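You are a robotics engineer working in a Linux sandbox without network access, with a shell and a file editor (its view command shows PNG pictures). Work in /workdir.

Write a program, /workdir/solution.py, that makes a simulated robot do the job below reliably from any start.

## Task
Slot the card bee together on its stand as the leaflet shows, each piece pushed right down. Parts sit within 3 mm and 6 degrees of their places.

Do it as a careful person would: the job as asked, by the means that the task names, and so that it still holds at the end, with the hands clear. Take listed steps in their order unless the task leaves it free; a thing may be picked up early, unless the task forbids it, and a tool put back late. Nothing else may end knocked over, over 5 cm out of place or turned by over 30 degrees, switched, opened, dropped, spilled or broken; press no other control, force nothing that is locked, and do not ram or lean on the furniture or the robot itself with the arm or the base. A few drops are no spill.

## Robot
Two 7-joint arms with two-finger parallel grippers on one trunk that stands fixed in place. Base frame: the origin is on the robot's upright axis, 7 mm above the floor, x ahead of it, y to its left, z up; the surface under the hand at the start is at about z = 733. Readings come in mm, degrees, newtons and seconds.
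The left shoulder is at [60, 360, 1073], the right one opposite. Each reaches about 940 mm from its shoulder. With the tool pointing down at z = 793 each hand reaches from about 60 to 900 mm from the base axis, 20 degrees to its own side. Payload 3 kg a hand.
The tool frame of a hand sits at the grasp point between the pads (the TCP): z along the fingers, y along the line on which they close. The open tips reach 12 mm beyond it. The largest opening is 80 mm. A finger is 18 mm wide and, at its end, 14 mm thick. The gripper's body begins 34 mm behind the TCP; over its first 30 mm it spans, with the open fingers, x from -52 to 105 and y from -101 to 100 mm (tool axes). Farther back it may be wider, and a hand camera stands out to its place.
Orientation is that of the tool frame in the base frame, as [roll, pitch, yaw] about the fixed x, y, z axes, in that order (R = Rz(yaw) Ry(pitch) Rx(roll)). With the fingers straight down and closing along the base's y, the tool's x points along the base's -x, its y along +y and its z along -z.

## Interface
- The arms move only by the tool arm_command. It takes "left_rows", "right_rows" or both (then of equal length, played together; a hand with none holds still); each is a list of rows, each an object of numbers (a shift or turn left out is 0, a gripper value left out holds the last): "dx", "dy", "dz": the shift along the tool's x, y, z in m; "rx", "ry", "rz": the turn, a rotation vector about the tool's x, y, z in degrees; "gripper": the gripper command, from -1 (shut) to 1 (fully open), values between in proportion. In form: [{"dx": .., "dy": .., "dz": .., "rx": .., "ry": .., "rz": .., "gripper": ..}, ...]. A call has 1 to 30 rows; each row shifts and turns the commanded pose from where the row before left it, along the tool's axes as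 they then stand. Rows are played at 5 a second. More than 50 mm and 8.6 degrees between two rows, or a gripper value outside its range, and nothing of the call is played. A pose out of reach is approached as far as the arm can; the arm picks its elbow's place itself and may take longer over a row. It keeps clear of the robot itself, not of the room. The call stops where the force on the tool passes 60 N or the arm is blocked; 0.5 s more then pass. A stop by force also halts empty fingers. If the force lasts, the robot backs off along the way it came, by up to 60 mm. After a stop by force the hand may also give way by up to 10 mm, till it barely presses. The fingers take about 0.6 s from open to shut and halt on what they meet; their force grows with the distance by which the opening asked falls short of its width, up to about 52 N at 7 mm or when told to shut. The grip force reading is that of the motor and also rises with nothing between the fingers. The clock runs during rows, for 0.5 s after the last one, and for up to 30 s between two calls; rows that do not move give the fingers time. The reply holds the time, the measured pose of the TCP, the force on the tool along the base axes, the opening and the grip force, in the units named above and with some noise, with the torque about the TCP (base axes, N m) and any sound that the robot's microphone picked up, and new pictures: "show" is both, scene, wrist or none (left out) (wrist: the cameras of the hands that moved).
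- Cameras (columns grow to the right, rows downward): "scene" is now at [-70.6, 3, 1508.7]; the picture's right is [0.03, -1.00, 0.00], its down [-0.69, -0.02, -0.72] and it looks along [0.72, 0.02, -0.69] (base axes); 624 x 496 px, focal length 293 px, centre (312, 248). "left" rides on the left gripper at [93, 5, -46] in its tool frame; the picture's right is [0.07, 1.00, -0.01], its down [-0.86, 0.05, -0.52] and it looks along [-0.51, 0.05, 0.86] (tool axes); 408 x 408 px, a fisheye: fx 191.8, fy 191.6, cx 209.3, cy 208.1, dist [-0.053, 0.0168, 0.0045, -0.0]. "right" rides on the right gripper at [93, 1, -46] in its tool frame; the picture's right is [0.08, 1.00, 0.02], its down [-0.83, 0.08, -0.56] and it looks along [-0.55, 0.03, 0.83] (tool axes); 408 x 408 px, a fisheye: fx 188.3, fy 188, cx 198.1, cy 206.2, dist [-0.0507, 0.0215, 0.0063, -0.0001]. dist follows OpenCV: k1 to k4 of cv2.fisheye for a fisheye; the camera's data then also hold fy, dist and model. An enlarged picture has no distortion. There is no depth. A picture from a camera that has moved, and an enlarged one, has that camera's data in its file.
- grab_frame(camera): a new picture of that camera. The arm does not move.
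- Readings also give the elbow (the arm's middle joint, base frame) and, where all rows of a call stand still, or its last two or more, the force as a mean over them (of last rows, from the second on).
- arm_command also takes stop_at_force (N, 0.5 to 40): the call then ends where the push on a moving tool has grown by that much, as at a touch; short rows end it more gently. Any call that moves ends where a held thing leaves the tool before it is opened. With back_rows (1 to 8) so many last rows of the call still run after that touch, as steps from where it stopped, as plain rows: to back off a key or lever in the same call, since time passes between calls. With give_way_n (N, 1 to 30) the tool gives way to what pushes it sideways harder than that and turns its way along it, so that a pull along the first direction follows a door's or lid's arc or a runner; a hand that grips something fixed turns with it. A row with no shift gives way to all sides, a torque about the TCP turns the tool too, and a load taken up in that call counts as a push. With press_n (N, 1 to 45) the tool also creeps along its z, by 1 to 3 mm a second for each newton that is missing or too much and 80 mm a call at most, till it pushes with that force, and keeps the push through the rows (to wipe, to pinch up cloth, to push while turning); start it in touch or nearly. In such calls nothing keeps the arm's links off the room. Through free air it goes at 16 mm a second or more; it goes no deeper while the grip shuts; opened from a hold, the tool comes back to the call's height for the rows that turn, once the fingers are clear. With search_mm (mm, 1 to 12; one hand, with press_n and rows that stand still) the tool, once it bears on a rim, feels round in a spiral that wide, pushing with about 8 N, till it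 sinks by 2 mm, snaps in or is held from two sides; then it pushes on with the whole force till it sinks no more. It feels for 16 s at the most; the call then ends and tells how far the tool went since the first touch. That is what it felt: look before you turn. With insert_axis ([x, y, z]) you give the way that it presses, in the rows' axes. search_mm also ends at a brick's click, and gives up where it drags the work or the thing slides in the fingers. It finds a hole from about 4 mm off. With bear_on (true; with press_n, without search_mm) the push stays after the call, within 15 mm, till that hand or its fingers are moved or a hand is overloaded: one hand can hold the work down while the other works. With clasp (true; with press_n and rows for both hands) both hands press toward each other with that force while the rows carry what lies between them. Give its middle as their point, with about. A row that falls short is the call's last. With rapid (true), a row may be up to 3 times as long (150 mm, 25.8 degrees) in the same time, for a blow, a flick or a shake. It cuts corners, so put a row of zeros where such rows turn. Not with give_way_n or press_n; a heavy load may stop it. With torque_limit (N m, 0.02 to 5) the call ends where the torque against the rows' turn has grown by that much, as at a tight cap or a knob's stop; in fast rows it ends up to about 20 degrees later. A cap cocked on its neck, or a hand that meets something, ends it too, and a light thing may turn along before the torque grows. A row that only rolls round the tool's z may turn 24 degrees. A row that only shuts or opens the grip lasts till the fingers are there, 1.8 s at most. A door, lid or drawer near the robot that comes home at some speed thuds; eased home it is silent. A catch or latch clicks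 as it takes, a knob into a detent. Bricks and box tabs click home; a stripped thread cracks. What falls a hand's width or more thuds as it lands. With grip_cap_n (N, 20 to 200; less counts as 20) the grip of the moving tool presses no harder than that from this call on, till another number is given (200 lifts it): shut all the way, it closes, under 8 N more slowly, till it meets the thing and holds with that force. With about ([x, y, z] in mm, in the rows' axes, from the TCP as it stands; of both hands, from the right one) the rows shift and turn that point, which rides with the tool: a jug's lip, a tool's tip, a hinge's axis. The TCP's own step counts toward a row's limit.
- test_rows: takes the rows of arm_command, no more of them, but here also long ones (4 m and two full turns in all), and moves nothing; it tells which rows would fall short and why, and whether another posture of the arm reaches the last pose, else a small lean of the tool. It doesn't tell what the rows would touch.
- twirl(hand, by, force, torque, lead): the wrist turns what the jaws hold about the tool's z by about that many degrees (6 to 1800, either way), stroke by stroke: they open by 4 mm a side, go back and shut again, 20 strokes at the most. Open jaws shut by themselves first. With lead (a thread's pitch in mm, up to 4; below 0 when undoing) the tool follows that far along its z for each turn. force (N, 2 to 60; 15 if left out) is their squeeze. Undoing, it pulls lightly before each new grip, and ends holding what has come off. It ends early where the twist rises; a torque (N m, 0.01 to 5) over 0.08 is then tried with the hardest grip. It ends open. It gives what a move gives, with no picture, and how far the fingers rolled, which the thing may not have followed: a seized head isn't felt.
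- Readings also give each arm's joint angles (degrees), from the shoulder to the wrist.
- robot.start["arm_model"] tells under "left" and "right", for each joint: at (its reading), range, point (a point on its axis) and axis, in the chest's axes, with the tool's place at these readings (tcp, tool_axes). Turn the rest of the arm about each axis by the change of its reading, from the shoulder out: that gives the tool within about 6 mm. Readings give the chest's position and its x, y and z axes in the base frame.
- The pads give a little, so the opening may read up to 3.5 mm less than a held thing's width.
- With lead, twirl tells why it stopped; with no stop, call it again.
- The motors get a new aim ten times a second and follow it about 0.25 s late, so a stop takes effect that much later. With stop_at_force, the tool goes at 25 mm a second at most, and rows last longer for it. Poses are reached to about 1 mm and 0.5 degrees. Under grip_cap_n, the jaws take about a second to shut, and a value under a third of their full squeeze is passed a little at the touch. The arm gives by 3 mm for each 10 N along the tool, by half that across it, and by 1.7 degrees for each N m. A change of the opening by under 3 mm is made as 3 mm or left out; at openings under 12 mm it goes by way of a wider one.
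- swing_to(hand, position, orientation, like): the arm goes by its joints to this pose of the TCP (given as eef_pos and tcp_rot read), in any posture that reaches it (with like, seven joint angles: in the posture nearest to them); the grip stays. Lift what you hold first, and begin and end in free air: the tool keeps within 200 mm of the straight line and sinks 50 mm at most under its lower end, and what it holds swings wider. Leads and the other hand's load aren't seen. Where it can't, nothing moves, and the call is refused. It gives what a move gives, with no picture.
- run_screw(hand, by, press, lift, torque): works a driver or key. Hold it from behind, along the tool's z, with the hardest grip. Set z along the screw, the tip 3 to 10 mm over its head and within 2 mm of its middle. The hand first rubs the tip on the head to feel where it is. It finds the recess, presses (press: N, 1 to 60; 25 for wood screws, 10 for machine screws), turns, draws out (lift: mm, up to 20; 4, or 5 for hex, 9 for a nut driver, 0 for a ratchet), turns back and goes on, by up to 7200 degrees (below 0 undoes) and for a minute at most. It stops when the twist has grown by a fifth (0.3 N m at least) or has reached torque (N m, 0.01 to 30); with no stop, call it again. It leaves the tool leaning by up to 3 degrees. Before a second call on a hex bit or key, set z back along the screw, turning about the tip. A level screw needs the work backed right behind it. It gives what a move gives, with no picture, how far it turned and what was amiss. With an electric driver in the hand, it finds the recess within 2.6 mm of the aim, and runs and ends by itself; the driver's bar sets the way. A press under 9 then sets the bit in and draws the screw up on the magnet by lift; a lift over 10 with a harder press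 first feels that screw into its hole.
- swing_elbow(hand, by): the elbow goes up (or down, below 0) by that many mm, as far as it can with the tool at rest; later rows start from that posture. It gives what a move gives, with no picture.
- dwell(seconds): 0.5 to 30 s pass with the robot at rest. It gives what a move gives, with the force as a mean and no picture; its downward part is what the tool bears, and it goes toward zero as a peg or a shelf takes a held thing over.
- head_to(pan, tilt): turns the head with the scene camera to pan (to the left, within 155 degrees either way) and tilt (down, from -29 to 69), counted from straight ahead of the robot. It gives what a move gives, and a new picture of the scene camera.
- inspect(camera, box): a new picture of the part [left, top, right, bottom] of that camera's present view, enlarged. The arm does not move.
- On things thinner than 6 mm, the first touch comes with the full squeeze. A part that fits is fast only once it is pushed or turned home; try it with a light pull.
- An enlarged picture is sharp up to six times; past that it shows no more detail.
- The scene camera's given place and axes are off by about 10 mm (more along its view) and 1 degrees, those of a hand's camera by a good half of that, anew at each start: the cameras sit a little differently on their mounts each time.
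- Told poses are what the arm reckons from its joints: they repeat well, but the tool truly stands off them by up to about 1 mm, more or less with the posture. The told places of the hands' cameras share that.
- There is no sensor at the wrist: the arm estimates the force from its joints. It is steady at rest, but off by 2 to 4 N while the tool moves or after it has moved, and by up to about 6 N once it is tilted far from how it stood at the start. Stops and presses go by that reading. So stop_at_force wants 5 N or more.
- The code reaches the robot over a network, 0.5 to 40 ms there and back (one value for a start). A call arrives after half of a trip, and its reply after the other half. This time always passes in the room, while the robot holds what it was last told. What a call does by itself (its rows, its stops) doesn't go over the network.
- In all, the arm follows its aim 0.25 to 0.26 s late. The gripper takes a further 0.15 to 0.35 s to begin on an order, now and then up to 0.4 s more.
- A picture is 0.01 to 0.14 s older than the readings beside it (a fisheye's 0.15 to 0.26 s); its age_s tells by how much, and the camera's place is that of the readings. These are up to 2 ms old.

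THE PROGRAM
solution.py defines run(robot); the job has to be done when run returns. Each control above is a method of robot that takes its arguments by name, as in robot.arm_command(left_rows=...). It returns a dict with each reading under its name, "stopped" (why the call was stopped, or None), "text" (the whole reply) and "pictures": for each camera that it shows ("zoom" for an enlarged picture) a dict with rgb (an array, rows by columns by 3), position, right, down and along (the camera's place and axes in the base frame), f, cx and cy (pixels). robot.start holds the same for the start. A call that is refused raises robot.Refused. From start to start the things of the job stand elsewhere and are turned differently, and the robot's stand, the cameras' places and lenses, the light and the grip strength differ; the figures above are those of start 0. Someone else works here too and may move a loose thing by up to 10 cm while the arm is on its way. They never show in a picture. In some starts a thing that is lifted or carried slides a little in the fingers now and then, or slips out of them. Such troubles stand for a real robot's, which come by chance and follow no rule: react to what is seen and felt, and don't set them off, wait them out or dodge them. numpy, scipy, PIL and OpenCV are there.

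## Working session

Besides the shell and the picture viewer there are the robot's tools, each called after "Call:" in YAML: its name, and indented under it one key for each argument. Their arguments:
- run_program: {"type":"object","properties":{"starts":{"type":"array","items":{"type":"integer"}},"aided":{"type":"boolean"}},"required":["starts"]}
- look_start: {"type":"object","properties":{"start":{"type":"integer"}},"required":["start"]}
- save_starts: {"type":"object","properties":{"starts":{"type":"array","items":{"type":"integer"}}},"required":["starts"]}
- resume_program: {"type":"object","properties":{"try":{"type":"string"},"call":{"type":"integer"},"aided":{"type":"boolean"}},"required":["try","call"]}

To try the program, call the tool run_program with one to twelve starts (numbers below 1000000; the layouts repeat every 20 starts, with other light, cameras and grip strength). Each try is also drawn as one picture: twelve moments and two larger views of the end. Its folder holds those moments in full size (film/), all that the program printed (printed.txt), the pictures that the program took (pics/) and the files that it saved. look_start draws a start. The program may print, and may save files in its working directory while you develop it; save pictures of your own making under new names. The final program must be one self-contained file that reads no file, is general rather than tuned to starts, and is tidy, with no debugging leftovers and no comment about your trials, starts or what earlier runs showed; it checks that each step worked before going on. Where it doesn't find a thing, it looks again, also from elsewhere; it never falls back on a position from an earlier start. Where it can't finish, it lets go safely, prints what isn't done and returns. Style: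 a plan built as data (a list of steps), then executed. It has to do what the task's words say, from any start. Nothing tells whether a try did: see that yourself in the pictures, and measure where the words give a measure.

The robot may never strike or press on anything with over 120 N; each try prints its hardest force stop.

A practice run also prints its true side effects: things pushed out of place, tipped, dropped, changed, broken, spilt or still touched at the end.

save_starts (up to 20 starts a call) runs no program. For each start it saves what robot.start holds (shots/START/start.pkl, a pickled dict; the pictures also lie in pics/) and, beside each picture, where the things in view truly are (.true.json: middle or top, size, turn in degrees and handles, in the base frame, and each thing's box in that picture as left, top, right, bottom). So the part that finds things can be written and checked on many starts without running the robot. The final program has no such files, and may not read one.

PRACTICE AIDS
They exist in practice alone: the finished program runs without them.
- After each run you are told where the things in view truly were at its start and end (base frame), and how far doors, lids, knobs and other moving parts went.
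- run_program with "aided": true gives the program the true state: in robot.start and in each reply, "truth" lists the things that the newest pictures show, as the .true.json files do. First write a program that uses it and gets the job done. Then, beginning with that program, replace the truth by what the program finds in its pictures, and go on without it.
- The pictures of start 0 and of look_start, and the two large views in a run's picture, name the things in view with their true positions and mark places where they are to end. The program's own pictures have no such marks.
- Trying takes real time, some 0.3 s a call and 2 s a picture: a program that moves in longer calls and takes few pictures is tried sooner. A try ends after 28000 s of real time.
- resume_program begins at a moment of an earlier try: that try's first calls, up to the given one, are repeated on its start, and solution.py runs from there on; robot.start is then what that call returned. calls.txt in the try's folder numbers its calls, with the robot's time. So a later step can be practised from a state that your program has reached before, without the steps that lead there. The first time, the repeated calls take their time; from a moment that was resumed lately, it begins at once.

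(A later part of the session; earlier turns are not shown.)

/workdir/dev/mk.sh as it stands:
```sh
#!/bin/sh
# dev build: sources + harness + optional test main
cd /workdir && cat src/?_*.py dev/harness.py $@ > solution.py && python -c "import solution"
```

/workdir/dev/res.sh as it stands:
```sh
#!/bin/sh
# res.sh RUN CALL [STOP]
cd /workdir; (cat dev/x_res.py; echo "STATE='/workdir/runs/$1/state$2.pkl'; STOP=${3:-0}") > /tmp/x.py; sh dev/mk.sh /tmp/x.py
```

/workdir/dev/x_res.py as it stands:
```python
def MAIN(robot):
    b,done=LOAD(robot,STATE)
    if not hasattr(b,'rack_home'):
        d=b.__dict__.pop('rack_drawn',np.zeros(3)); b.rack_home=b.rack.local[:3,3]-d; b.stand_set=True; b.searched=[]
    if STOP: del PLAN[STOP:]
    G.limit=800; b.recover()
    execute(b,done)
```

```bash
cd /workdir && cat src/e_handling.py
```

```text
# ---------------------------------------------------------------------------- handling the pieces

# Where the finger tips go on each kind of piece: beside its middle line, and above the end of its slot.
Grip = namedtuple("Grip", "beside above")
GRIPS = {BODY: Grip((-12,), 10), LARGE_DISC: Grip((0,), 28.5), YELLOW_DISC: Grip((-15, 15), 18),
         SMALL_DISC: Grip((-14, 14), 13), FEELERS: Grip((-17, 17), 31), WING: Grip((0,), 50)}
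PICK_OPENING, RELEASE_OPENING, WIDE_OPENING, PUSH_OPENINGS = 12.0, 7.5, 24.0, (26.0, 6.0)
LIFT = 22.0
SKEW = 20.0
SKIM, HOVER = -0.8, -1.8


def planar(vectors):
    """Vectors seen from above, as complex numbers."""
    return vectors[..., 0] + 1j * vectors[..., 1]


def spatial(number):
    return np.array([number.real, number.imag, 0.0])


# A way to guide a lying piece by its rim: the tool pose just clear of it, the one that bears on it, and the opening.
Cradle = namedtuple("Cradle", "clear bearing opening")


class Cradles:
    """The ways to set both open finger tips against the rim of a lying piece, without squeezing it."""

    def __init__(self, piece):
        self.piece = piece
        axes = np.exp(1j * np.radians(np.arange(0, 180, 6)))[:, None]
        lanes, half = np.arange(-piece.shape.radius - 20, piece.shape.radius + 20), FINGER.high[0]
        rim = piece.outside(piece.shape.edges.points[piece.shape.edges.colours == RIM])
        rim = (planar(rim - piece.middle) / axes)[:, None]
        across = np.where(np.abs(rim.real - lanes[:, None]) < half, rim.imag, np.nan)
        sides = np.array([np.fmin.reduce(across, axis=-1), np.fmax.reduce(across, axis=-1)])
        ahead, behind = (np.arctan((np.roll(sides, -step, axis=-1) - sides) / step) for step in (4, -4))
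        normals = np.exp(0.5j * (ahead + behind)) * np.reshape((1j, -1j), (2, 1, 1))
        usable = ((np.abs(ahead - behind) < 0.6).all(axis=0) & (np.abs(normals.sum(axis=0)) > 0.9)
                  & (np.abs(sides[1] - sides[0] - 46) < 32))
        self.normals = (normals * axes)[:, usable]
        self.contacts = ((lanes + half * np.clip(5 * normals.real, -1, 1) + 1j * sides) * axes)[:, usable]
        self.spots = ((lanes + 1j * sides.mean(axis=0)) * axes)[usable]
        self.headings = np.broadcast_to(np.angle(axes, deg=True), usable.shape)[usable]
        self.openings = (sides[1] - sides[0])[usable]

    def suiting(self, twist, exact):
        """Those that guide the piece along a twist, the best first.

        The body can also go top first with the tips behind its tab, and any way, though not exactly,
        with its neck loose between them."""
        piece, up = self.piece, self.piece.pose[:3, 2]
        travel = planar(moved(twist, piece.middle))
        force, moment = travel / abs(travel), twist[1, 0] / abs(travel) * (0.6 * piece.shape.radius) ** 2
        if piece.shape is BODY and abs(np.angle(force / planar(up), deg=True)) < 15 and abs(moment) < 16:
            behind = pressing(piece.outside((-14, 0, BODY.low[2])) - FINGER.high[0] * up, heading_of(up), 0)
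            yield Cradle(shift(*-5 * up) @ behind, behind, 16)
        if piece.shape is BODY and not exact:
            loose = pressing(piece.outside((-62, 0, 0)), heading_of(up) + 90, 0)
            yield Cradle(loose, loose, 38 * piece.size.value + 4.5)
        yield from self.forked(force, moment)

    def forked(self, force, moment):
        """The tips form a V that gives this force and moment with little friction."""
        moments = moment + np.reshape((-1, 1), (2, 1, 1)) * (0.4 * abs(moment) + 6)
        span = self.contacts[1] - self.contacts[0]
        second = span / np.abs(span) * (np.linspace(-1.2, 1.2, 25)[:, None]
                                        + 1j * (moments - (self.contacts[0].conj() * force).imag) / np.abs(span))
        slants = np.abs(np.angle([(force - second) / self.normals[0], second / self.normals[1]], deg=True))
        slants = slants.max(axis=0).min(axis=1).max(axis=0)
        order = np.argsort(slants + 10 * np.abs(np.abs(self.normals.sum(axis=0)) - 1.3) + 200 / self.openings)
        for index in order[slants[order] < 26][:60:6]:
            pose = pressing(self.piece.middle + spatial(self.spots[index]), self.headings[index], 0)
            yield Cradle(shift(*-7 * unit(spatial(self.normals[:, index].sum()))) @ pose, pose, self.openings[index])


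class Handler(Workshop):
    """Gets a piece into the fingers, however it stands or lies, and carries it."""

    def holding(self):
        return 0.8 < self.arm.opening < 4.4

    # -- a piece that stands

    def holds_on(self, piece, leans=(0, -25, 25, -50, 50)):
        """The ways to hold a piece for slotting it in, as tool poses in its frame."""
        grip = GRIPS[piece.shape]
        return [shift(*np.multiply((x, 0, grip.above), self.size.value)) @ turn("y", lean) @ pointing_down(TIP * UP, flip)
                for x in grip.beside for lean in leans for flip in (0, 180)]

    def merit_of(self, piece, pose, opening):
        """How well the hand gets to this pose at the piece; minus infinity if it does not."""
        if hand_tilt(pose) > 55 or not self.arm.reaches(pose):
            return -np.inf
        room = self.hand_clearance([pose @ shift(z=-back) for back in (0, 12, 30, 60)], opening, self.others(piece)).min()
        if room < 0:
            return -np.inf
        return (min(room, 3) - hand_tilt(pose) / 6 - abs(self.arm.wrist_turn(pose)) / 200
                - self.arm.distance_to(pose[:3, 3]) / 100)

    def is_wedged(self, piece):
        """Whether the piece stands with its slot on a rail of the rack, and so would take the rack along."""
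        return self.rack.distance(piece.outside([(0, y, piece.shape.low[2] + 7) for y in range(-2, 3)])).max() < 0.7

    def best_hold(self, piece, seats):
        """The hold that suits both where the piece stands and one of the seats, or None."""
        if piece.upper_normal[2] > 0.5:
            return None
        options = []
        for hold in self.holds_on(piece):
            merit = self.merit_of(piece, piece.pose @ hold, PICK_OPENING - 2)
            if merit > -np.inf and self.is_wedged(piece):
                merit += self.rack.inside(moved(piece.pose @ hold, (20, 0, -60)))[1] / 2  # room for the other hand
            if merit > -np.inf:
                options.append((merit + max(self.merit_of(piece, seat @ hold, RELEASE_OPENING) for seat in seats), hold))
        merit, hold = max(options, key=lambda option: option[0], default=(-np.inf, None))
        return hold if merit > -np.inf else None

    def look_aslant(self, piece, pose):
        """A view of the piece's face from beside and above a tool pose at it."""
        sides = [shift(z=100) @ pose @ shift(y=side) for side in (-90, 90)]
        aside = min(sides, key=lambda side: self.arm.distance_to(side[:3, 3]) - 5 * side[2, 3])
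        if norm((self.arm.tool.pose - pose)[:2, 3]) < 30:
            self.arm.go(shift(z=100) @ pose, aside)
        else:
            self.travel(self.arm, aside)
        return self.look(self.arm, piece.middle, 110)

    def take(self, piece, hold, opening=PICK_OPENING):
        """Grips a standing piece by its faces, well centred so that nothing is jolted."""
        arm, name = self.arm, piece.shape.name
        arm.grip(opening)
        views = [self.look_aslant(piece, piece.pose @ hold)]
        before = piece.pose  # DEBUG
        base = next(base for base in (self.rack, self.stand, piece) if piece.rides_on(base))
        self.fit(self.riders(base), views, {base: 2.5 * ON_TABLE}, 8, 400)
        self.fit([piece], views, {piece: (1, 1, 0.5, 2, 1, 2)}, 5, 400)
        if self.belief(piece, views) < SEEN:
            DEBUG('take0', name, step_between(before, piece.pose), self.belief(piece, views), views=views)
            raise Trouble(f"the {name} is not where it was")
        arm.go(piece.pose @ hold @ shift(z=-70), piece.pose @ hold @ shift(z=-34), pace=25)
        arm.settle(piece.pose @ hold @ shift(z=-32), (1, 0.6, 3))
        views.append(self.look(arm, piece.middle + 10 * UP, 55))
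        middle = piece.pose  # DEBUG
        self.fit(self.riders(base), views, {base: (1.5, 1.5, 0.4, 0, 0, 0.75), views[0].stance: 2 * ARM_ERROR}, 5, 400)
        self.fit([piece], views, {piece: (0.5, 1, 0.5, 1, 0.5, 1.5), views[0].stance: ARM_ERROR}, 4, 600)
        DEBUG('take', name, step_between(before, middle), step_between(middle, piece.pose), views[0].stance.place, [round(self.belief(piece, [v]), 2) for v in views], round(hand_tilt(piece.pose @ hold)), views=views)
        if self.belief(piece, views[1:]) < SEEN:
            raise Trouble(f"the {name} is not where it was")
        if not arm.move(piece.pose @ hold @ shift(z=-26), piece.pose @ hold, pace=5, stop_at_force=8):
            raise Trouble(f"the fingers met something at the {name}")
        arm.settle(piece.pose @ hold, (1.0, 0.25, 1.0))
        self.close_on(piece)

    def close_on(self, piece):
        arm, opening = self.arm, self.arm.opening
        piece.put(piece.pose, arm.tool)
        arm.grip(0, grip_cap_n=60)
        if arm.opening > CARD + 1.4:  # a piece that is gripped askew needs room to swing
            arm.move(shift(z=12) @ arm.tool.pose, pace=3)
        if not self.holding():
            DEBUG('grip', arm.opening)
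            arm.grip(opening)
            self.lose(piece)
            raise Trouble(f"the {piece.shape.name} is not alone between the fingers")
        normal = piece.local[:3, 1]
        piece.local = turn_onto(normal, (0, np.sign(normal[1]), 0)) @ piece.local
        piece.local[1, 3] = 0

    # -- a piece in the fingers

    def presses_beside(self):
        """Where the other hand can come from and hold the rack down beside this one; the best leverage first."""
        tops = RACK.faces.points[(RACK.faces.normals[:, 2] > 0) & (RACK.faces.points[:, :2] * (1, -1) > 30).all(axis=1)]
        tops = tops[np.unique(tops // (20, 6, 4), axis=0, return_index=True)[1]]
        things = self.things + hand_parts(shift(z=25) @ self.arm.tool.pose, CARD) + self.arm.parts[:3]
        for spot in self.rack.outside(tops[np.argsort(-tops[:, 1] - tops[:, 0] / 20)]):
            for swing in (0, 30, 60):
                press = pressing(spot, heading_of(-self.rack.pose[:, 1]) + swing, -18)
                aside = shift(*100 * self.rack.pose[:3, 0]) @ press @ shift(z=-220)
                way = [aside, *poses_along(aside, press @ shift(z=-30), 50, 90), press @ shift(z=-12)]
                if (self.helper.reaches(press) and self.hand_clearance(way, 0, things).min() > 5
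                        and self.helper.could_follow(way)):
                    yield aside, press

    def rock_loose(self, piece):
        """Works the held piece upwards by rocking it under a light pull, so that it comes off without a jerk."""
        arm, start, resting = self.arm, self.arm.tool.place, self.arm.force
        pivot = piece.local @ shift(z=piece.shape.low[2] + 6)
        rocking = [pivot @ turn("x", angle) @ np.linalg.inv(pivot) for angle in (4, -4, 4, -4, 0)]
        line = arm.tool.pose[:3, :3] @ unit(pivot[:3, 3])
        for wanted in np.linspace(12, 21, 24):
            height, pull = arm.tool.place[2] - start[2], arm.force - resting
            DEBUG('pull', arm.tool.place - start, pull)
            if height > LIFT or (height > 7 and pull @ line < 5):
                break
            arm.move(*shift(*(pull - wanted * line) / 5) @ arm.tool.pose @ rocking, pace=5, twist=4.5)
        arm.move(shift(z=10) @ arm.tool.pose, pace=1.5, stop_at_force=12)

    def pull_off(self, piece, aside, press):
        """Draws a wedged piece off the rack while the other hand holds that down."""
        helper = self.helper
        self.travel(helper, aside)
        helper.grip(0)
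        if self.touch_down(helper, press) is None:
            raise Trouble("the rack is not under the fingers")
        helper.move(shift(z=-18) @ helper.tool.pose, pace=1.5)  # the arm gives: this presses with about 30 N
        DEBUG('holding down', self.rack.inside(helper.tool.place), hand_heading(press), helper.force)
        self.rock_loose(piece)
        helper.move(shift(z=26) @ helper.tool.pose, pace=2)
        helper.move(press @ shift(z=-30), aside, pace=20)

    def square_to_holder(self, piece, foot):
        """Turns the held piece upright and in line with the rails, so that it does not bind between them."""
        normal = piece.pose[:3, 1]
        square = max((sign * axis for axis in self.rack.pose[:3, :2].T for sign in (-1, 1)), key=normal.dot)
        DEBUG('askew', self.rack.inside(foot), step_between(np.eye(4), turn_onto(normal, square))[3:], self.rack.distance(piece.skin).min())
        if angle_between(normal, square) < 9:
            self.arm.move(about(foot, turn_onto(normal, square)) @ self.arm.tool.pose, pace=3, twist=2)

    def rack_stayed(self, foot, lift):
        """Whether the rack fits the hand's picture better where it stood than lifted by one spot."""
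        view, merits = self.look(self.arm, foot + lift, 60), []
        for spot in (foot, foot + lift):
            pivot = Frame(local=shift(*spot))
            rack = Part(RACK, self.size, pivot, shift(*-foot) @ self.rack.pose)
            things = [rack if thing is self.rack else thing for thing in self.things]
            fit([(rack, view)], {pivot: (1.5, 1.5, 1.5, 3, 3, 2)}, things, 8)
            merits.append(agreement(rack, [view], things))
        DEBUG('drawn', np.round(merits, 2).tolist(), views=[view])
        return merits[0] >= merits[1]

    def lift(self, piece):
        """Lifts the piece that has just been gripped clear of what it stood in."""
        arm, start, foot = self.arm, self.arm.tool.pose, piece.outside((0, 0, piece.shape.low[2] + 6))
        on_rack = self.rack.distance(piece.skin).min() < 3
        hold_down = self.is_wedged(piece) and next(self.presses_beside(), None)
        if hold_down:
            self.pull_off(piece, *hold_down)
        elif on_rack:
            self.square_to_holder(piece, foot)
        arm.rise(max(0, start[2, 3] + LIFT - arm.tool.place[2]), pace=5)
        if on_rack and not self.rack_stayed(foot, (arm.tool.place[2] - start[2, 3]) * UP):
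            arm.move(start, pace=2, stop_at_force=8)
            arm.grip(PICK_OPENING)
            raise Trouble(f"the {piece.shape.name} sticks in the rack")

    def carry(self, piece, end):
        """Takes the held piece to the tool pose `end`: clear of everything, low and over bare table where it can."""
        arm, start = self.arm, self.arm.tool.pose
        places = [start[:3, 3]]
        for heading in hand_heading(start) + np.arange(0, 360, 45):
            line = start[:3, 3] + np.outer(np.arange(10, 400, 10), towards(heading))
            places.append(line[np.argmax(self.off_work(line) > 45)])
        places += [self.rack.outside((BOARD.high + 50) * (x, y, 0)) for x in (-1, 1) for y in (-1, 1)]
        beside = [self.stand.outside(towards(heading) * (195, 125, 0)) for heading in range(0, 360, 45)]
< truncated lines 259-310 >
...thers(piece)
        for motion in motions:
            twist = logm(motion).real
            length = norm(moved(twist, piece.middle))
            arc = expm(np.linspace(0, twist, 4 * int(max(length / 60, abs(twist[1, 0]) * 6) + 1) + 1))
            inland, room = self.inland(swept(arc, [piece.middle])), self.clearance(piece.skin[::2], arc, others)
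            if (length < 0.5 or inland.min() < min(inland[0], inland[-1], 45) - 1
                    or (room < np.minimum(room[0] - 0.5 + np.linspace(0, length / 20, len(arc)), 8)).any()):
                continue
            for (clear, bearing, opening), flip in itertools.product(cradles.suiting(twist, exact), (0, 180)):
                way = [clear, *arc @ bearing, motion @ clear] @ turn("z", flip)
                if (all(map(self.arm.reaches, way)) and self.hand_clearance(way[:1], opening, [piece])[0] > 1.2
                        and self.hand_clearance(way, opening, others).min() > 2.5
                        and self.hand_clearance(way[-1:], opening + 16, others)[0] > 2.5):
                    DEBUG('push', piece.shape.name, piece.middle, moved(motion, piece.middle), round(np.degrees(twist[1, 0])))
                    self.stroke([way[0], *way[1::4], way[-1]], opening, SKIM, widen=16)
                    piece.put(motion @ piece.pose, self.table)
                    return self.sight_lying(piece)
        return None

    def legs_towards(self, piece, goal):
        """Motions of a lying piece that bring it nearer to a pose, by way of bare table; the best first."""
        def toll(spots):
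            return (1 + np.interp(self.off_work(spots), (0, 40, piece.shape.radius + 50), (60, 4, 0))
                    + np.interp(self.inland(spots), (0, 45, 90), (60, 4, 0))
                    + np.interp(self.arm.distance_to(spots), (320, 385, REACH - 100, REACH), (30, 0, 0, 10)))

        spots = np.array([piece.middle, moved(goal, piece.shape.middle * self.size.value)] + [
            piece.middle + length * towards(heading) for length in (45, 100, 170, 260) for heading in range(0, 360, 12)])
        costs = fares(spots, toll)
        left = dijkstra(costs, indices=1)
        swing = wrapped(heading_of(goal[:, 2]) - heading_of(piece.pose[:, 2]))
        legs = [(left[index] + 2 * abs(wrapped(swing - part)), index, part) for index in range(1, len(spots))
                for part in {np.clip(swing, -100, 100), swing / 2, 0, -35, 35}
                if norm(spots[index] - spots[0]) < 300 and (index == 1 or self.inland(spots[index]) > 45)]
        for rest, index, part in sorted(legs, key=lambda leg: leg[0] + 0.7 * costs[0, leg[1]] + self.variety.uniform(0, 25)):
            if rest < left[0] + 2 * abs(swing) + 100:
                yield shift(*(spots[index] - spots[0])[:2]) @ about(piece.middle, turn("z", part))

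    def pass_on(self, piece):
        """Pushes a lying piece to the working arm's free place; False if it was not moved."""
        for leg in range(12):
            way = (self.bay - piece.middle)[:2]
            if norm(way) < 70 or not self.push(piece, self.legs_towards(piece, shift(*way) @ piece.pose)):
                break
        return leg > 0

    def brink_grip(self, piece):
        """The level tool pose for taking a piece at the front or the left edge, and that edge."""
        margin = max(piece.shape.high[0], -piece.shape.low[0]) + 35
        options = []
        for inward, along, heading in (((1, 0, 0), (0, -1, 0), -SKEW), ((0, -1, 0), (1, 0, 0), SKEW - 90)):
            spot = np.multiply(along, margin) + CARD / 2 * UP
            pose = self.slab.pose @ pointing_down(spot, heading - 90) @ turn("x", 90) @ shift(z=-TIP - 7.5)
            edge = (np.multiply(along, margin - 25), np.multiply(along, margin + 110)), inward
            options.append((abs(self.arm.distance_to(pose[:3, 3]) - 400), pose, edge))
        for _, pose, edge in sorted(options, key=lambda option: option[0]):
            if self.arm.could_follow([one @ shift(z=-45) for one in self.raising(pose, 70)[::-1]] + [pose]):
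                return np.linalg.inv(self.slab.pose) @ pose, edge
        raise Trouble("the table's edge is out of reach")

    @staticmethod
    def raising(pose, length):
        """Tool poses that raise a lying piece like a lid, about a line `length` ahead of the level hand."""
        ahead, hinge = pose[:3, 2], moved(pose, (0, 0, length))
        axis = unit(np.cross(UP, ahead))
        return [shift(*(60 * ahead + 10 * UP) * angle / 90) @ about(hinge, poses_from([0, 0, 0, *angle * axis])) @ pose
                for angle in range(0, 91, 18)]

    def sight_edge(self, ends, inward):
        view = self.look_from(self.arm, self.slab.outside(np.mean(ends, axis=0)), 180 if inward[1] else 90, 280, 150)
        before = self.slab.pose  # DEBUG
        self.find_table_edge(view, ends, inward, np.arange(-40, 40, 1.0), np.arange(-2, 2.1, 0.5))
        self.fit([self.slab], [view], {self.slab: 2 * ON_TABLE}, 5)
        DEBUG('edge', inward, step_between(before, self.slab.pose), views=[view], extra=[self.slab])

    def push_to_brink(self, piece):
        """Pushes a lying piece till its top juts over the table's edge; returns the hold there, or None."""
        level, edge = self.brink_grip(piece)
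        self.sight_edge(*edge)
        holds = [hold for hold in self.holds_on(piece, [0]) if (piece.pose @ hold)[2, 1] * level[2, 1] > 0]

        def short_of_brink(hold, distance):
            return self.slab.pose @ level @ shift(z=distance) @ np.linalg.inv(hold)

        hold = max(holds, key=lambda hold: self.inland(moved(short_of_brink(hold, 0), piece.shape.middle)))
        for _ in range(18):
            pose = piece.pose @ hold
            miss = step_between(self.slab.pose @ level, pose)
            gap = -self.inland(moved(pose, [(-9, 0, TIP), (9, 0, TIP)])).max()
            DEBUG('miss', miss[::2], round(gap, 1))
            if abs(miss[4]) < 11 + miss[2] / 15 and abs(miss[0]) < 25 and miss[2] < 110:
                if 2 < gap < 7:
                    return hold
                aim = pose @ shift(z=gap - 4.5 + 10 * (gap < -25))
                view = self.push(piece, [aim @ turn("y", -share * miss[4]) @ np.linalg.inv(pose) for share in (1, 0.5, 0)],
                                 exact=gap < 2)
                if view:
                    self.fit([self.slab], [view], {self.slab: ON_TABLE}, 3)
                    continue
            if not self.push(piece, self.legs_towards(piece, short_of_brink(hold, 75))):
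                break
        return None

    def take_at_brink(self, piece):
        """Takes a lying piece by its faces at the table's edge. The right arm only passes it on to the left."""
        arm = self.arm
        if arm.side < 0:
            return self.pass_on(piece)
        hold = self.push_to_brink(piece)
        if hold is None:
            return False
        pose = shift(z=1) @ piece.pose @ hold
        arc = self.raising(pose, hold[2, 3] - piece.shape.low[2] * self.size.value)
        arm.grip(WIDE_OPENING)
        self.travel(arm, arc[-1] @ shift(z=-45))
        arm.go(*(one @ shift(z=-45) for one in arc[::-1]), twist=6)
        arm.settle(pose @ shift(z=-40), (1, 1, 2))
        arm.move(pose, pace=5, stop_at_force=10)
        self.close_on(piece)
        arm.go(*(shift(z=4) @ one for one in arc), pace=12, twist=6)
        arm.raise_elbow()
        return True

    # -- a piece that leans or is lodged

    def slides_of(self, piece):
        """Straight slides towards the bare table, the better ones first: the way, its shifts, and the gain at each."""
        base = self.rack if self.off_rack(piece.middle) < self.off_bee(piece.middle) else self.stand
        slides, skin = [], piece.skin[::3]
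        for heading in heading_of(base.pose[:, 0]) + np.arange(0, 360, 15):
            shifts = np.array([shift(*length * towards(heading)) for length in range(0, 150, 6)])
            room, middles = self.clearance(skin, shifts, self.others(piece)), swept(shifts, [piece.middle])[:, 0]
            gains = (np.minimum(self.off_work(swept(shifts, skin)), 50).mean(axis=1) - np.arange(len(shifts))
                     + np.minimum(self.off_bee(middles), 130) / 3
                     - np.maximum(self.arm.distance_to(middles) - (REACH - 110), 0))
            free = (room > min(-2.5, room[0] - 1)) & (self.inland(middles) > 45)
            slides.append((towards(heading), shifts, (gains - gains[0]) * np.cumprod(free)))
        slides.sort(key=lambda slide: -slide[2].max() * self.variety.uniform(0.8, 1))
        return [slide for slide in slides[:10] if slide[2].max() > max(3, slides[0][2].max() / 3)]

    def slide_from(self, piece, spots, shifts, gains, opening, depth, overlap=0):
        """Makes a slide with the finger tips on the first of the spots at which the hand has room for it."""
        def has_room(poses, things):
            return (self.hand_clearance(poses, opening, things + [self.slab]) > 1.2) & [*map(self.arm.reaches, poses)]

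        for lean in (12 * (depth > 0), -20, 20, -42, 42):
            poses = np.array([pressing(spot, heading_of(shifts[1, :, 3]) + swing, lean)
                              for swing in (0, 180, 30, -150, -30, 150, 90, -90) for spot in spots])
            for pose in poses[has_room(poses, self.others(piece) + [piece] * (depth < 0))][:6]:
                met = self.hand_clearance(shifts[:6] @ shift(z=overlap) @ pose, opening, [piece]) < 0.3
                way = shifts @ shifts[np.argmax(met)] @ pose
                gained = gains * np.cumprod(has_room([pose @ shift(z=-25), *way], self.others(piece)))[1:] * met.any()
                if gained.max() > max(3, gains.max() / 3):
                    DEBUG('slide', piece.shape.name, depth, overlap, lean, round(gained.max()), shifts[np.argmax(gained), :2, 3])
                    self.stroke([pose, way[np.argmax(gained)]], opening, depth, 4)
                    piece.put(shifts[np.argmax(gained)] @ piece.pose, self.table)
                    return True
        return False

    def shove_clear(self, piece):
        """Pushes a piece by its rim off what it lies on or against, with the tips as far down as there is room."""
        middle_plane, slides = piece.outside(piece.shape.skin * (1, 0, 1)), self.slides_of(piece)
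        for sink, opening in itertools.product((16, 10, 6, 3, 0), PUSH_OPENINGS):
            for way, shifts, gains in slides:
                lane = middle_plane[np.abs((middle_plane - piece.middle) @ np.cross(UP, way)) < 10]
                rear = lane[lane @ way < (lane @ way).min() + 3].mean(axis=0)
                spots = [rear - back * way + aside * np.cross(UP, way) - sink * UP
                         for back, aside in ((14, 0), (22, 0), (7, 0), (14, -7), (14, 7))]
                if self.slide_from(piece, spots, shifts, gains, opening, HOVER, sink / 3):
                    return True
        return False

    def drag_clear(self, piece):
        """Draws a piece a short way by a light press on its face, where its rim is out of reach."""
        faces = piece.shape.faces
        inner = (faces.normals @ piece.pose[2, :3] > 0.6) & (piece.shape.solids[0].flat_distance(faces.points) < -4)
        spots = piece.outside(faces.points[inner])
        spots = spots[np.argsort(norm(spots - piece.middle) + 4 * spots[:, 2])][::len(spots) // 8 + 1]
        return inner.any() and any(self.slide_from(piece, spots, shifts[:6], gains[:6], min(PUSH_OPENINGS), 3)
                                   for _, shifts, gains in self.slides_of(piece)[:4])

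    def pinches_on(self, piece):
        """Ways to pinch whatever part of a piece is uppermost, as tool poses."""
        normal, skin = piece.upper_normal, piece.skin
        level = unit(np.cross(normal, UP))
        plane = np.eye(4)
        plane[:3] = np.c_[level, normal, np.cross(level, normal), piece.middle]
        slant = 90 - angle_between(normal, UP)
        for lean, across in itertools.product((0, -25, 25), (0, -10, 10, -20, 20, -40, 40)):
            lane = plane @ turn("y", lean) @ shift(x=across)
            points = moved(np.linalg.inv(lane), skin)
            top = points[np.abs(points[:, 0]) < 3, 2].max(initial=-999)
            if (piece.distance(moved(lane, [(x, 0, top - 7) for x in (-3, 0, 3)])) < 0).sum() >= 2:
                for mismatch, flip in itertools.product({min(slant, limit) for limit in (0, 12, 25)}, (0, 180)):
                    yield lane @ shift(z=top - 6) @ turn("x", -mismatch) @ pointing_down((TIP - 7) * UP, flip)

    def fish_out(self, piece):
        """Pinches a piece that cannot be used as it stands, and lays it on the bare table."""
        options = [(self.merit_of(piece, pose, 18) - norm((pose[:3, 3] - piece.middle)[:2]) / 30
                    - 20 * abs(pose[:3, 2] @ piece.upper_normal), pose) for pose in self.pinches_on(piece)]
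        merit, pose = max(options, key=lambda option: option[0], default=(-np.inf, None))
        if merit == -np.inf:
            return False
        self.take(piece, np.linalg.inv(piece.pose) @ pose, 18)
        self.lift(piece)
        self.lay_down(piece)
        return True

    def lay_down(self, piece):
        """Lays the held piece on the arm's free place, tipping it away from the edges."""
        arm = self.arm
        pose = pointing_down(self.bay, 225) @ turn("x", -25)
        lowest = moved(pose @ piece.local, piece.shape.skin * self.size.value)[:, 2].min()
        pose = shift(z=max(self.table.place[2] - lowest + 2, 25)) @ pose
        self.carry(piece, shift(z=20) @ pose)
        arm.move(pose, pace=4, stop_at_force=8)
        arm.grip(70)
        self.lose(piece)
        arm.rise(60, pace=15)

    def retrieve(self, piece):
        """Brings a piece that cannot be taken as it is a stage further, in the best way for which there is room."""
        flat, place = piece.skin[:, 2].max() < self.table.place[2] + 2 * CARD, piece.middle
        try:
            for action in (self.take_at_brink if flat else self.fish_out, self.shove_clear, self.drag_clear):
                for self.arm, self.helper in (self.arms, self.arms[::-1]):
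                    self.park_both()
                    if action(piece) or norm(piece.middle - place) > 25:
                        return
        finally:
            self.arm, self.helper = self.arms
        raise Trouble(f"there is no room for the fingers at the {piece.shape.name}")

    def fetch(self, piece, seats):
        """Gets the piece into the fingers so that it can be put into one of the seats."""
        for _ in range(8):
            if piece not in self.things:
                raise Trouble(f"the {piece.shape.name} was not found")
            hold = self.best_hold(piece, seats)
            if hold is None:
                self.retrieve(piece)
            else:
                self.take(piece, hold)
            if self.held:
                self.lift(piece)
                return
            self.take_stock()
        raise Trouble(f"the {piece.shape.name} does not come free")
```

```bash
cd /workdir && export OMP_NUM_THREADS=1 && cat dev/x_res.py && ls runs/047_start519/*.pkl | tr '\n' ' ' && sh dev/res.sh 047_start519 306 10 && sed -i 's/G.limit=800; b.recover()/G.limit=200/' solution.py && tail -20 solution.py && sed -n 255,312p src/e_handling.py
```

```text
def MAIN(robot):
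    b,done=LOAD(robot,STATE)
    if not hasattr(b,'rack_home'):
        d=b.__dict__.pop('rack_drawn',np.zeros(3)); b.rack_home=b.rack.local[:3,3]-d; b.stand_set=True; b.searched=[]
    if STOP: del PLAN[STOP:]
    G.limit=800; b.recover()
    execute(b,done)
runs/047_start519/start.pkl runs/047_start519/state0.pkl runs/047_start519/state118.pkl runs/047_start519/state153.pkl runs/047_start519/state188.pkl runs/047_start519/state222.pkl runs/047_start519/state266.pkl runs/047_start519/state306.pkl runs/047_start519/state325.pkl runs/047_start519/state344.pkl runs/047_start519/state355.pkl runs/047_start519/state366.pkl runs/047_start519/state377.pkl runs/047_start519/state404.pkl runs/047_start519/state411.pkl runs/047_start519/state416.pkl runs/047_start519/state44.pkl runs/047_start519/state445.pkl runs/047_start519/state458.pkl runs/047_start519/state471.pkl runs/047_start519/state484.pkl runs/047_start519/state497.pkl runs/047_start519/state510.pkl runs/047_start519/state524.pkl runs/047_start519/state68.pkl runs/047_start519/state82.pkl def run(robot):
    G.robot=Spy(robot); G.t0=time.time(); pickle.dump(robot.start,open('start.pkl','wb'))
    try: (MAIN if 'MAIN' in globals() else _run)(G.robot)
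    except Exception: print(traceback.format_exc()[-120:]); DEBUG(traceback.format_exc())
    if G.b:
        SAVE(G.b); DEBUG('END k',round(G.b.size.value,3),'z',G.b.table.place[2].round(1),'slab',G.b.slab.place,heading_of(G.b.slab.pose[:,0]).round(1),'cpu',round(time.process_time()))

def TRUE(robot,name,near=None):
    T=robot.grab_frame(camera='scene')['truth']; T=T['things'] if isinstance(T,dict) else T
    T=[t for t in T if name in t['name']]
    t=min(T,key=lambda t:0 if near is None else norm(np.array(t['centre'])-near))
    return np.array([*t['centre'],t['yaw'],t['tilt']],float)
def MAIN(robot):
    b,done=LOAD(robot,STATE)
    if not hasattr(b,'rack_home'):
        d=b.__dict__.pop('rack_drawn',np.zeros(3)); b.rack_home=b.rack.local[:3,3]-d; b.stand_set=True; b.searched=[]
    if STOP: del PLAN[STOP:]
    G.limit=200
    execute(b,done)
STATE='/workdir/runs/047_start519/state306.pkl'; STOP=10
            line = start[:3, 3] + np.outer(np.arange(10, 400, 10), towards(heading))
            places.append(line[np.argmax(self.off_work(line) > 45)])
        places += [self.rack.outside((BOARD.high + 50) * (x, y, 0)) for x in (-1, 1) for y in (-1, 1)]
        beside = [self.stand.outside(towards(heading) * (195, 125, 0)) for heading in range(0, 360, 45)]
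        lifts = [shift(*place[:2] - start[:2, 3], lift) @ start for place in places for lift in (0, 25, 50, 85)]
        turned = [shift(*place[:2] - end[:2, 3], height - end[2, 3]) @ end for place in places[1:] + beside
                  for height in (start[2, 3], start[2, 3] + 85, end[2, 3])]

        def toll(spots):
            return (1 + (spots[..., 2] - self.table.place[2]) / 50 + 9 * (self.inland(spots) < 90)
                    + 8 * (self.off_work(spots) < 25))

        way = self.way_through(lifts + turned + [end], moved(np.linalg.inv(arm.tool.pose), piece.skin[::2]),
                               self.others(piece) + [self.slab] + self.helper.parts[:3], toll,
                               lambda distance: np.minimum(1.5 + distance / 20, 7))
        DEBUG('route', way and [(pose[:3, 3] - self.table.place).round().tolist() for pose in way])
        if way is None:
            high = self.table.place[2] + 260
            way = [start, *(shift(z=high - pose[2, 3]) @ pose for pose in (start, end)), end]
        arm.go(*way[1:], pace=22, twist=6)

    # -- a piece that lies

    def stroke(self, way, opening, depth, pace=5.0, widen=0.0):
        """Lowers the finger tips till they touch, aims `depth` below the touch, and follows the way."""
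        arm = self.arm
        arm.grip(opening)
        self.travel(arm, way[0] @ shift(z=-100))
        height = self.touch_down(arm, way[0])
        level = shift(z=0 if height is None else height - depth)
        for first, last in itertools.pairwise(way):
            if not arm.move(level @ first, level @ last, pace=pace, twist=pace / 2, stop_at_force=15 + 20 * (depth > 0)):
                break
        DEBUG('stroke', arm.name, way[0][:3, 3], round(hand_heading(way[0])), round(hand_tilt(way[0])), round(opening), height and round(height, 1), step_between(level @ way[-1], arm.tool.pose)[:3], arm.force)
        arm.grip(min(opening + widen, 80))
        arm.move(shift(z=depth + 5) @ arm.tool.pose, pace=1.5)
        arm.go(arm.tool.pose @ shift(z=-100), pace=20)

    def sight_lying(self, piece):
        """Measures a piece that lies on the table near the hand."""
        near_bee = self.off_bee(piece.middle) < 160
        self.arm.go(shift(z=120 * near_bee) @ self.arm.tool.pose,
                    pointing_down(piece.middle + (115 + 120 * near_bee) * UP, hand_heading(self.arm.tool.pose)))
        view = self.look(self.arm, piece.middle, piece.shape.radius + 45)
        before = piece.pose  # DEBUG
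        if self.try_poses(piece, [view], [piece.pose], 4 * IN_PLANE) < 0.85:
            self.find(piece, [view], scatter(piece.pose, (40, 0, 40, 0, 180, 0), 10000), 4 * IN_PLANE)
            self.find_turn(piece, [view], 2 * IN_PLANE)
        DEBUG('lying', step_between(before, piece.pose)[::2], round(self.belief(piece, [view]), 2), views=[view], extra=[self.slab])
        if self.belief(piece, [view]) < SEEN:
            raise Trouble(f"the {piece.shape.name} did not slide along")
        return view

    def push(self, piece, motions, exact=False):
        """Pushes a lying piece along an arc, by the first of the motions for which there is a cradle and room."""
        cradles, others = Cradles(piece), self.others(piece)
        for motion in motions:
            twist = logm(motion).real
```

Call:
resume_program:
  try: "047_start519"
  call: 306

```text
start 519: the program ran to its end; ended at 483 s after 40 calls; force stops 0; side effects: none; picture: runs/048_start519/film.png
truly, at the start (base frame, mm): bee stand middle [722.0, -169.0, 755.0], turned -117.0 degrees; card bee body middle [790.0, 119.0, 792.0], turned -92.0 degrees; small black card disc middle [636.0, 220.0, 772.0], turned 88.0 degrees; yellow card disc middle [632.0, 130.0, 779.0], turned 88.0 degrees; large black card disc middle [636.0, 184.0, 783.0], turned 85.0 degrees; yellow card disc middle [628.0, 39.0, 779.0], turned 88.0 degrees; small black card disc middle [630.0, 84.0, 772.0], turned 88.0 degrees; card wing middle [732.0, 196.0, 789.0], turned -92.0 degrees; card wing middle [729.0, 111.0, 789.0], turned -92.0 degrees; card feeler piece middle [699.0, -7.0, 778.0], turned 90.0 degrees; bee parts rack middle [694.0, 112.0, 751.0], turned -92.0 degrees; bee leaflet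 middle [985.0, -132.0, 872.0], turned -88.0 degrees
truly, at the end (base frame, mm): bee stand middle [552.0, -133.0, 755.0], turned -66.0 degrees; card bee body middle [551.0, -132.0, 798.0], turned -66.0 degrees; small black card disc middle [537.0, -100.0, 817.0], turned 115.0 degrees; yellow card disc middle [547.0, -122.0, 817.0], turned 114.0 degrees; large black card disc middle [557.0, -144.0, 817.0], turned 114.0 degrees; yellow card disc middle [567.0, -167.0, 817.0], turned 115.0 degrees; small black card disc middle [577.0, -189.0, 817.0], turned 114.0 degrees; card wing middle [732.0, 315.0, 789.0], turned -92.0 degrees; card wing middle [729.0, 229.0, 789.0], turned -92.0 degrees; card feeler piece middle [520.0, -63.0, 846.0], turned 112.0 degrees; bee parts rack middle [693.0, 230.0, 751.0], turned -92.0 degrees
```

```bash
cd /workdir && cat runs/048_start519/log.txt | cut -c1-200 && sh dev/mk.sh
```

```text
2|1s ===== feelers onto the head 
10|6s take feeler piece [ 0.9 -0.6  0.1 -0.2 -0.3 -0.1] [ 0.4  0.3 -0.4 -0.  -0.1  0.2] [ 0.5  0.1 -0.6] [0.92, 0.84] 0 [d001]
13|9s askew [118.2  10.2  14.1] [ 0.  -0.  -2.3] 0.09621057340279837
17|15s drawn [0.8899999856948853, 0.41999998688697815] [d002]
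17|15s route [[682.0, 112.0, 85.0], [679.0, 42.0, 85.0], [505.0, -69.0, 190.0]]
21|25s sight [ 0.4 -0.2 -0.2  0.   0.  -0.2] [-1.4 -0.   0.6  0.   0.  -0.4] [-0.2  0.3 -0.3 -0.1 -0.3  0. ] [-0.  -0.4 -0.1] [0.8, 0.88, 0.87, 0.8] [d003]
26|34s sight [ 0.1  0.1 -0.   0.   0.   0. ] [ 0.9 -0.1 -0.5 -0.   0.   0.2] [-0.  -0.  -0.1 -0.2  0.  -0.1] [ 0.4  0.3 -0.7] [0.78, 0.89, 0.89, 0.86] [d004]
29|41s sink [ 0.6  0.3  2.7  0.1 -0.2 -0.3]
34|49s home True [-0.4 -0.8 -0.4 -0.3 -0.  -0.3] [ 1.  -1.4  1.3] 3.1
40|54s seated [-0.1  0.6 -0.   0.1  0.3 -1.8] False [0.79, 0.82, 0.89, 0.91, 0.9, 0.92, 0.91, 0.88] [d005]
40|55s END k 1.006 z 740.5 slab [260.  704.9 740.5] 3.2 cpu 6
```

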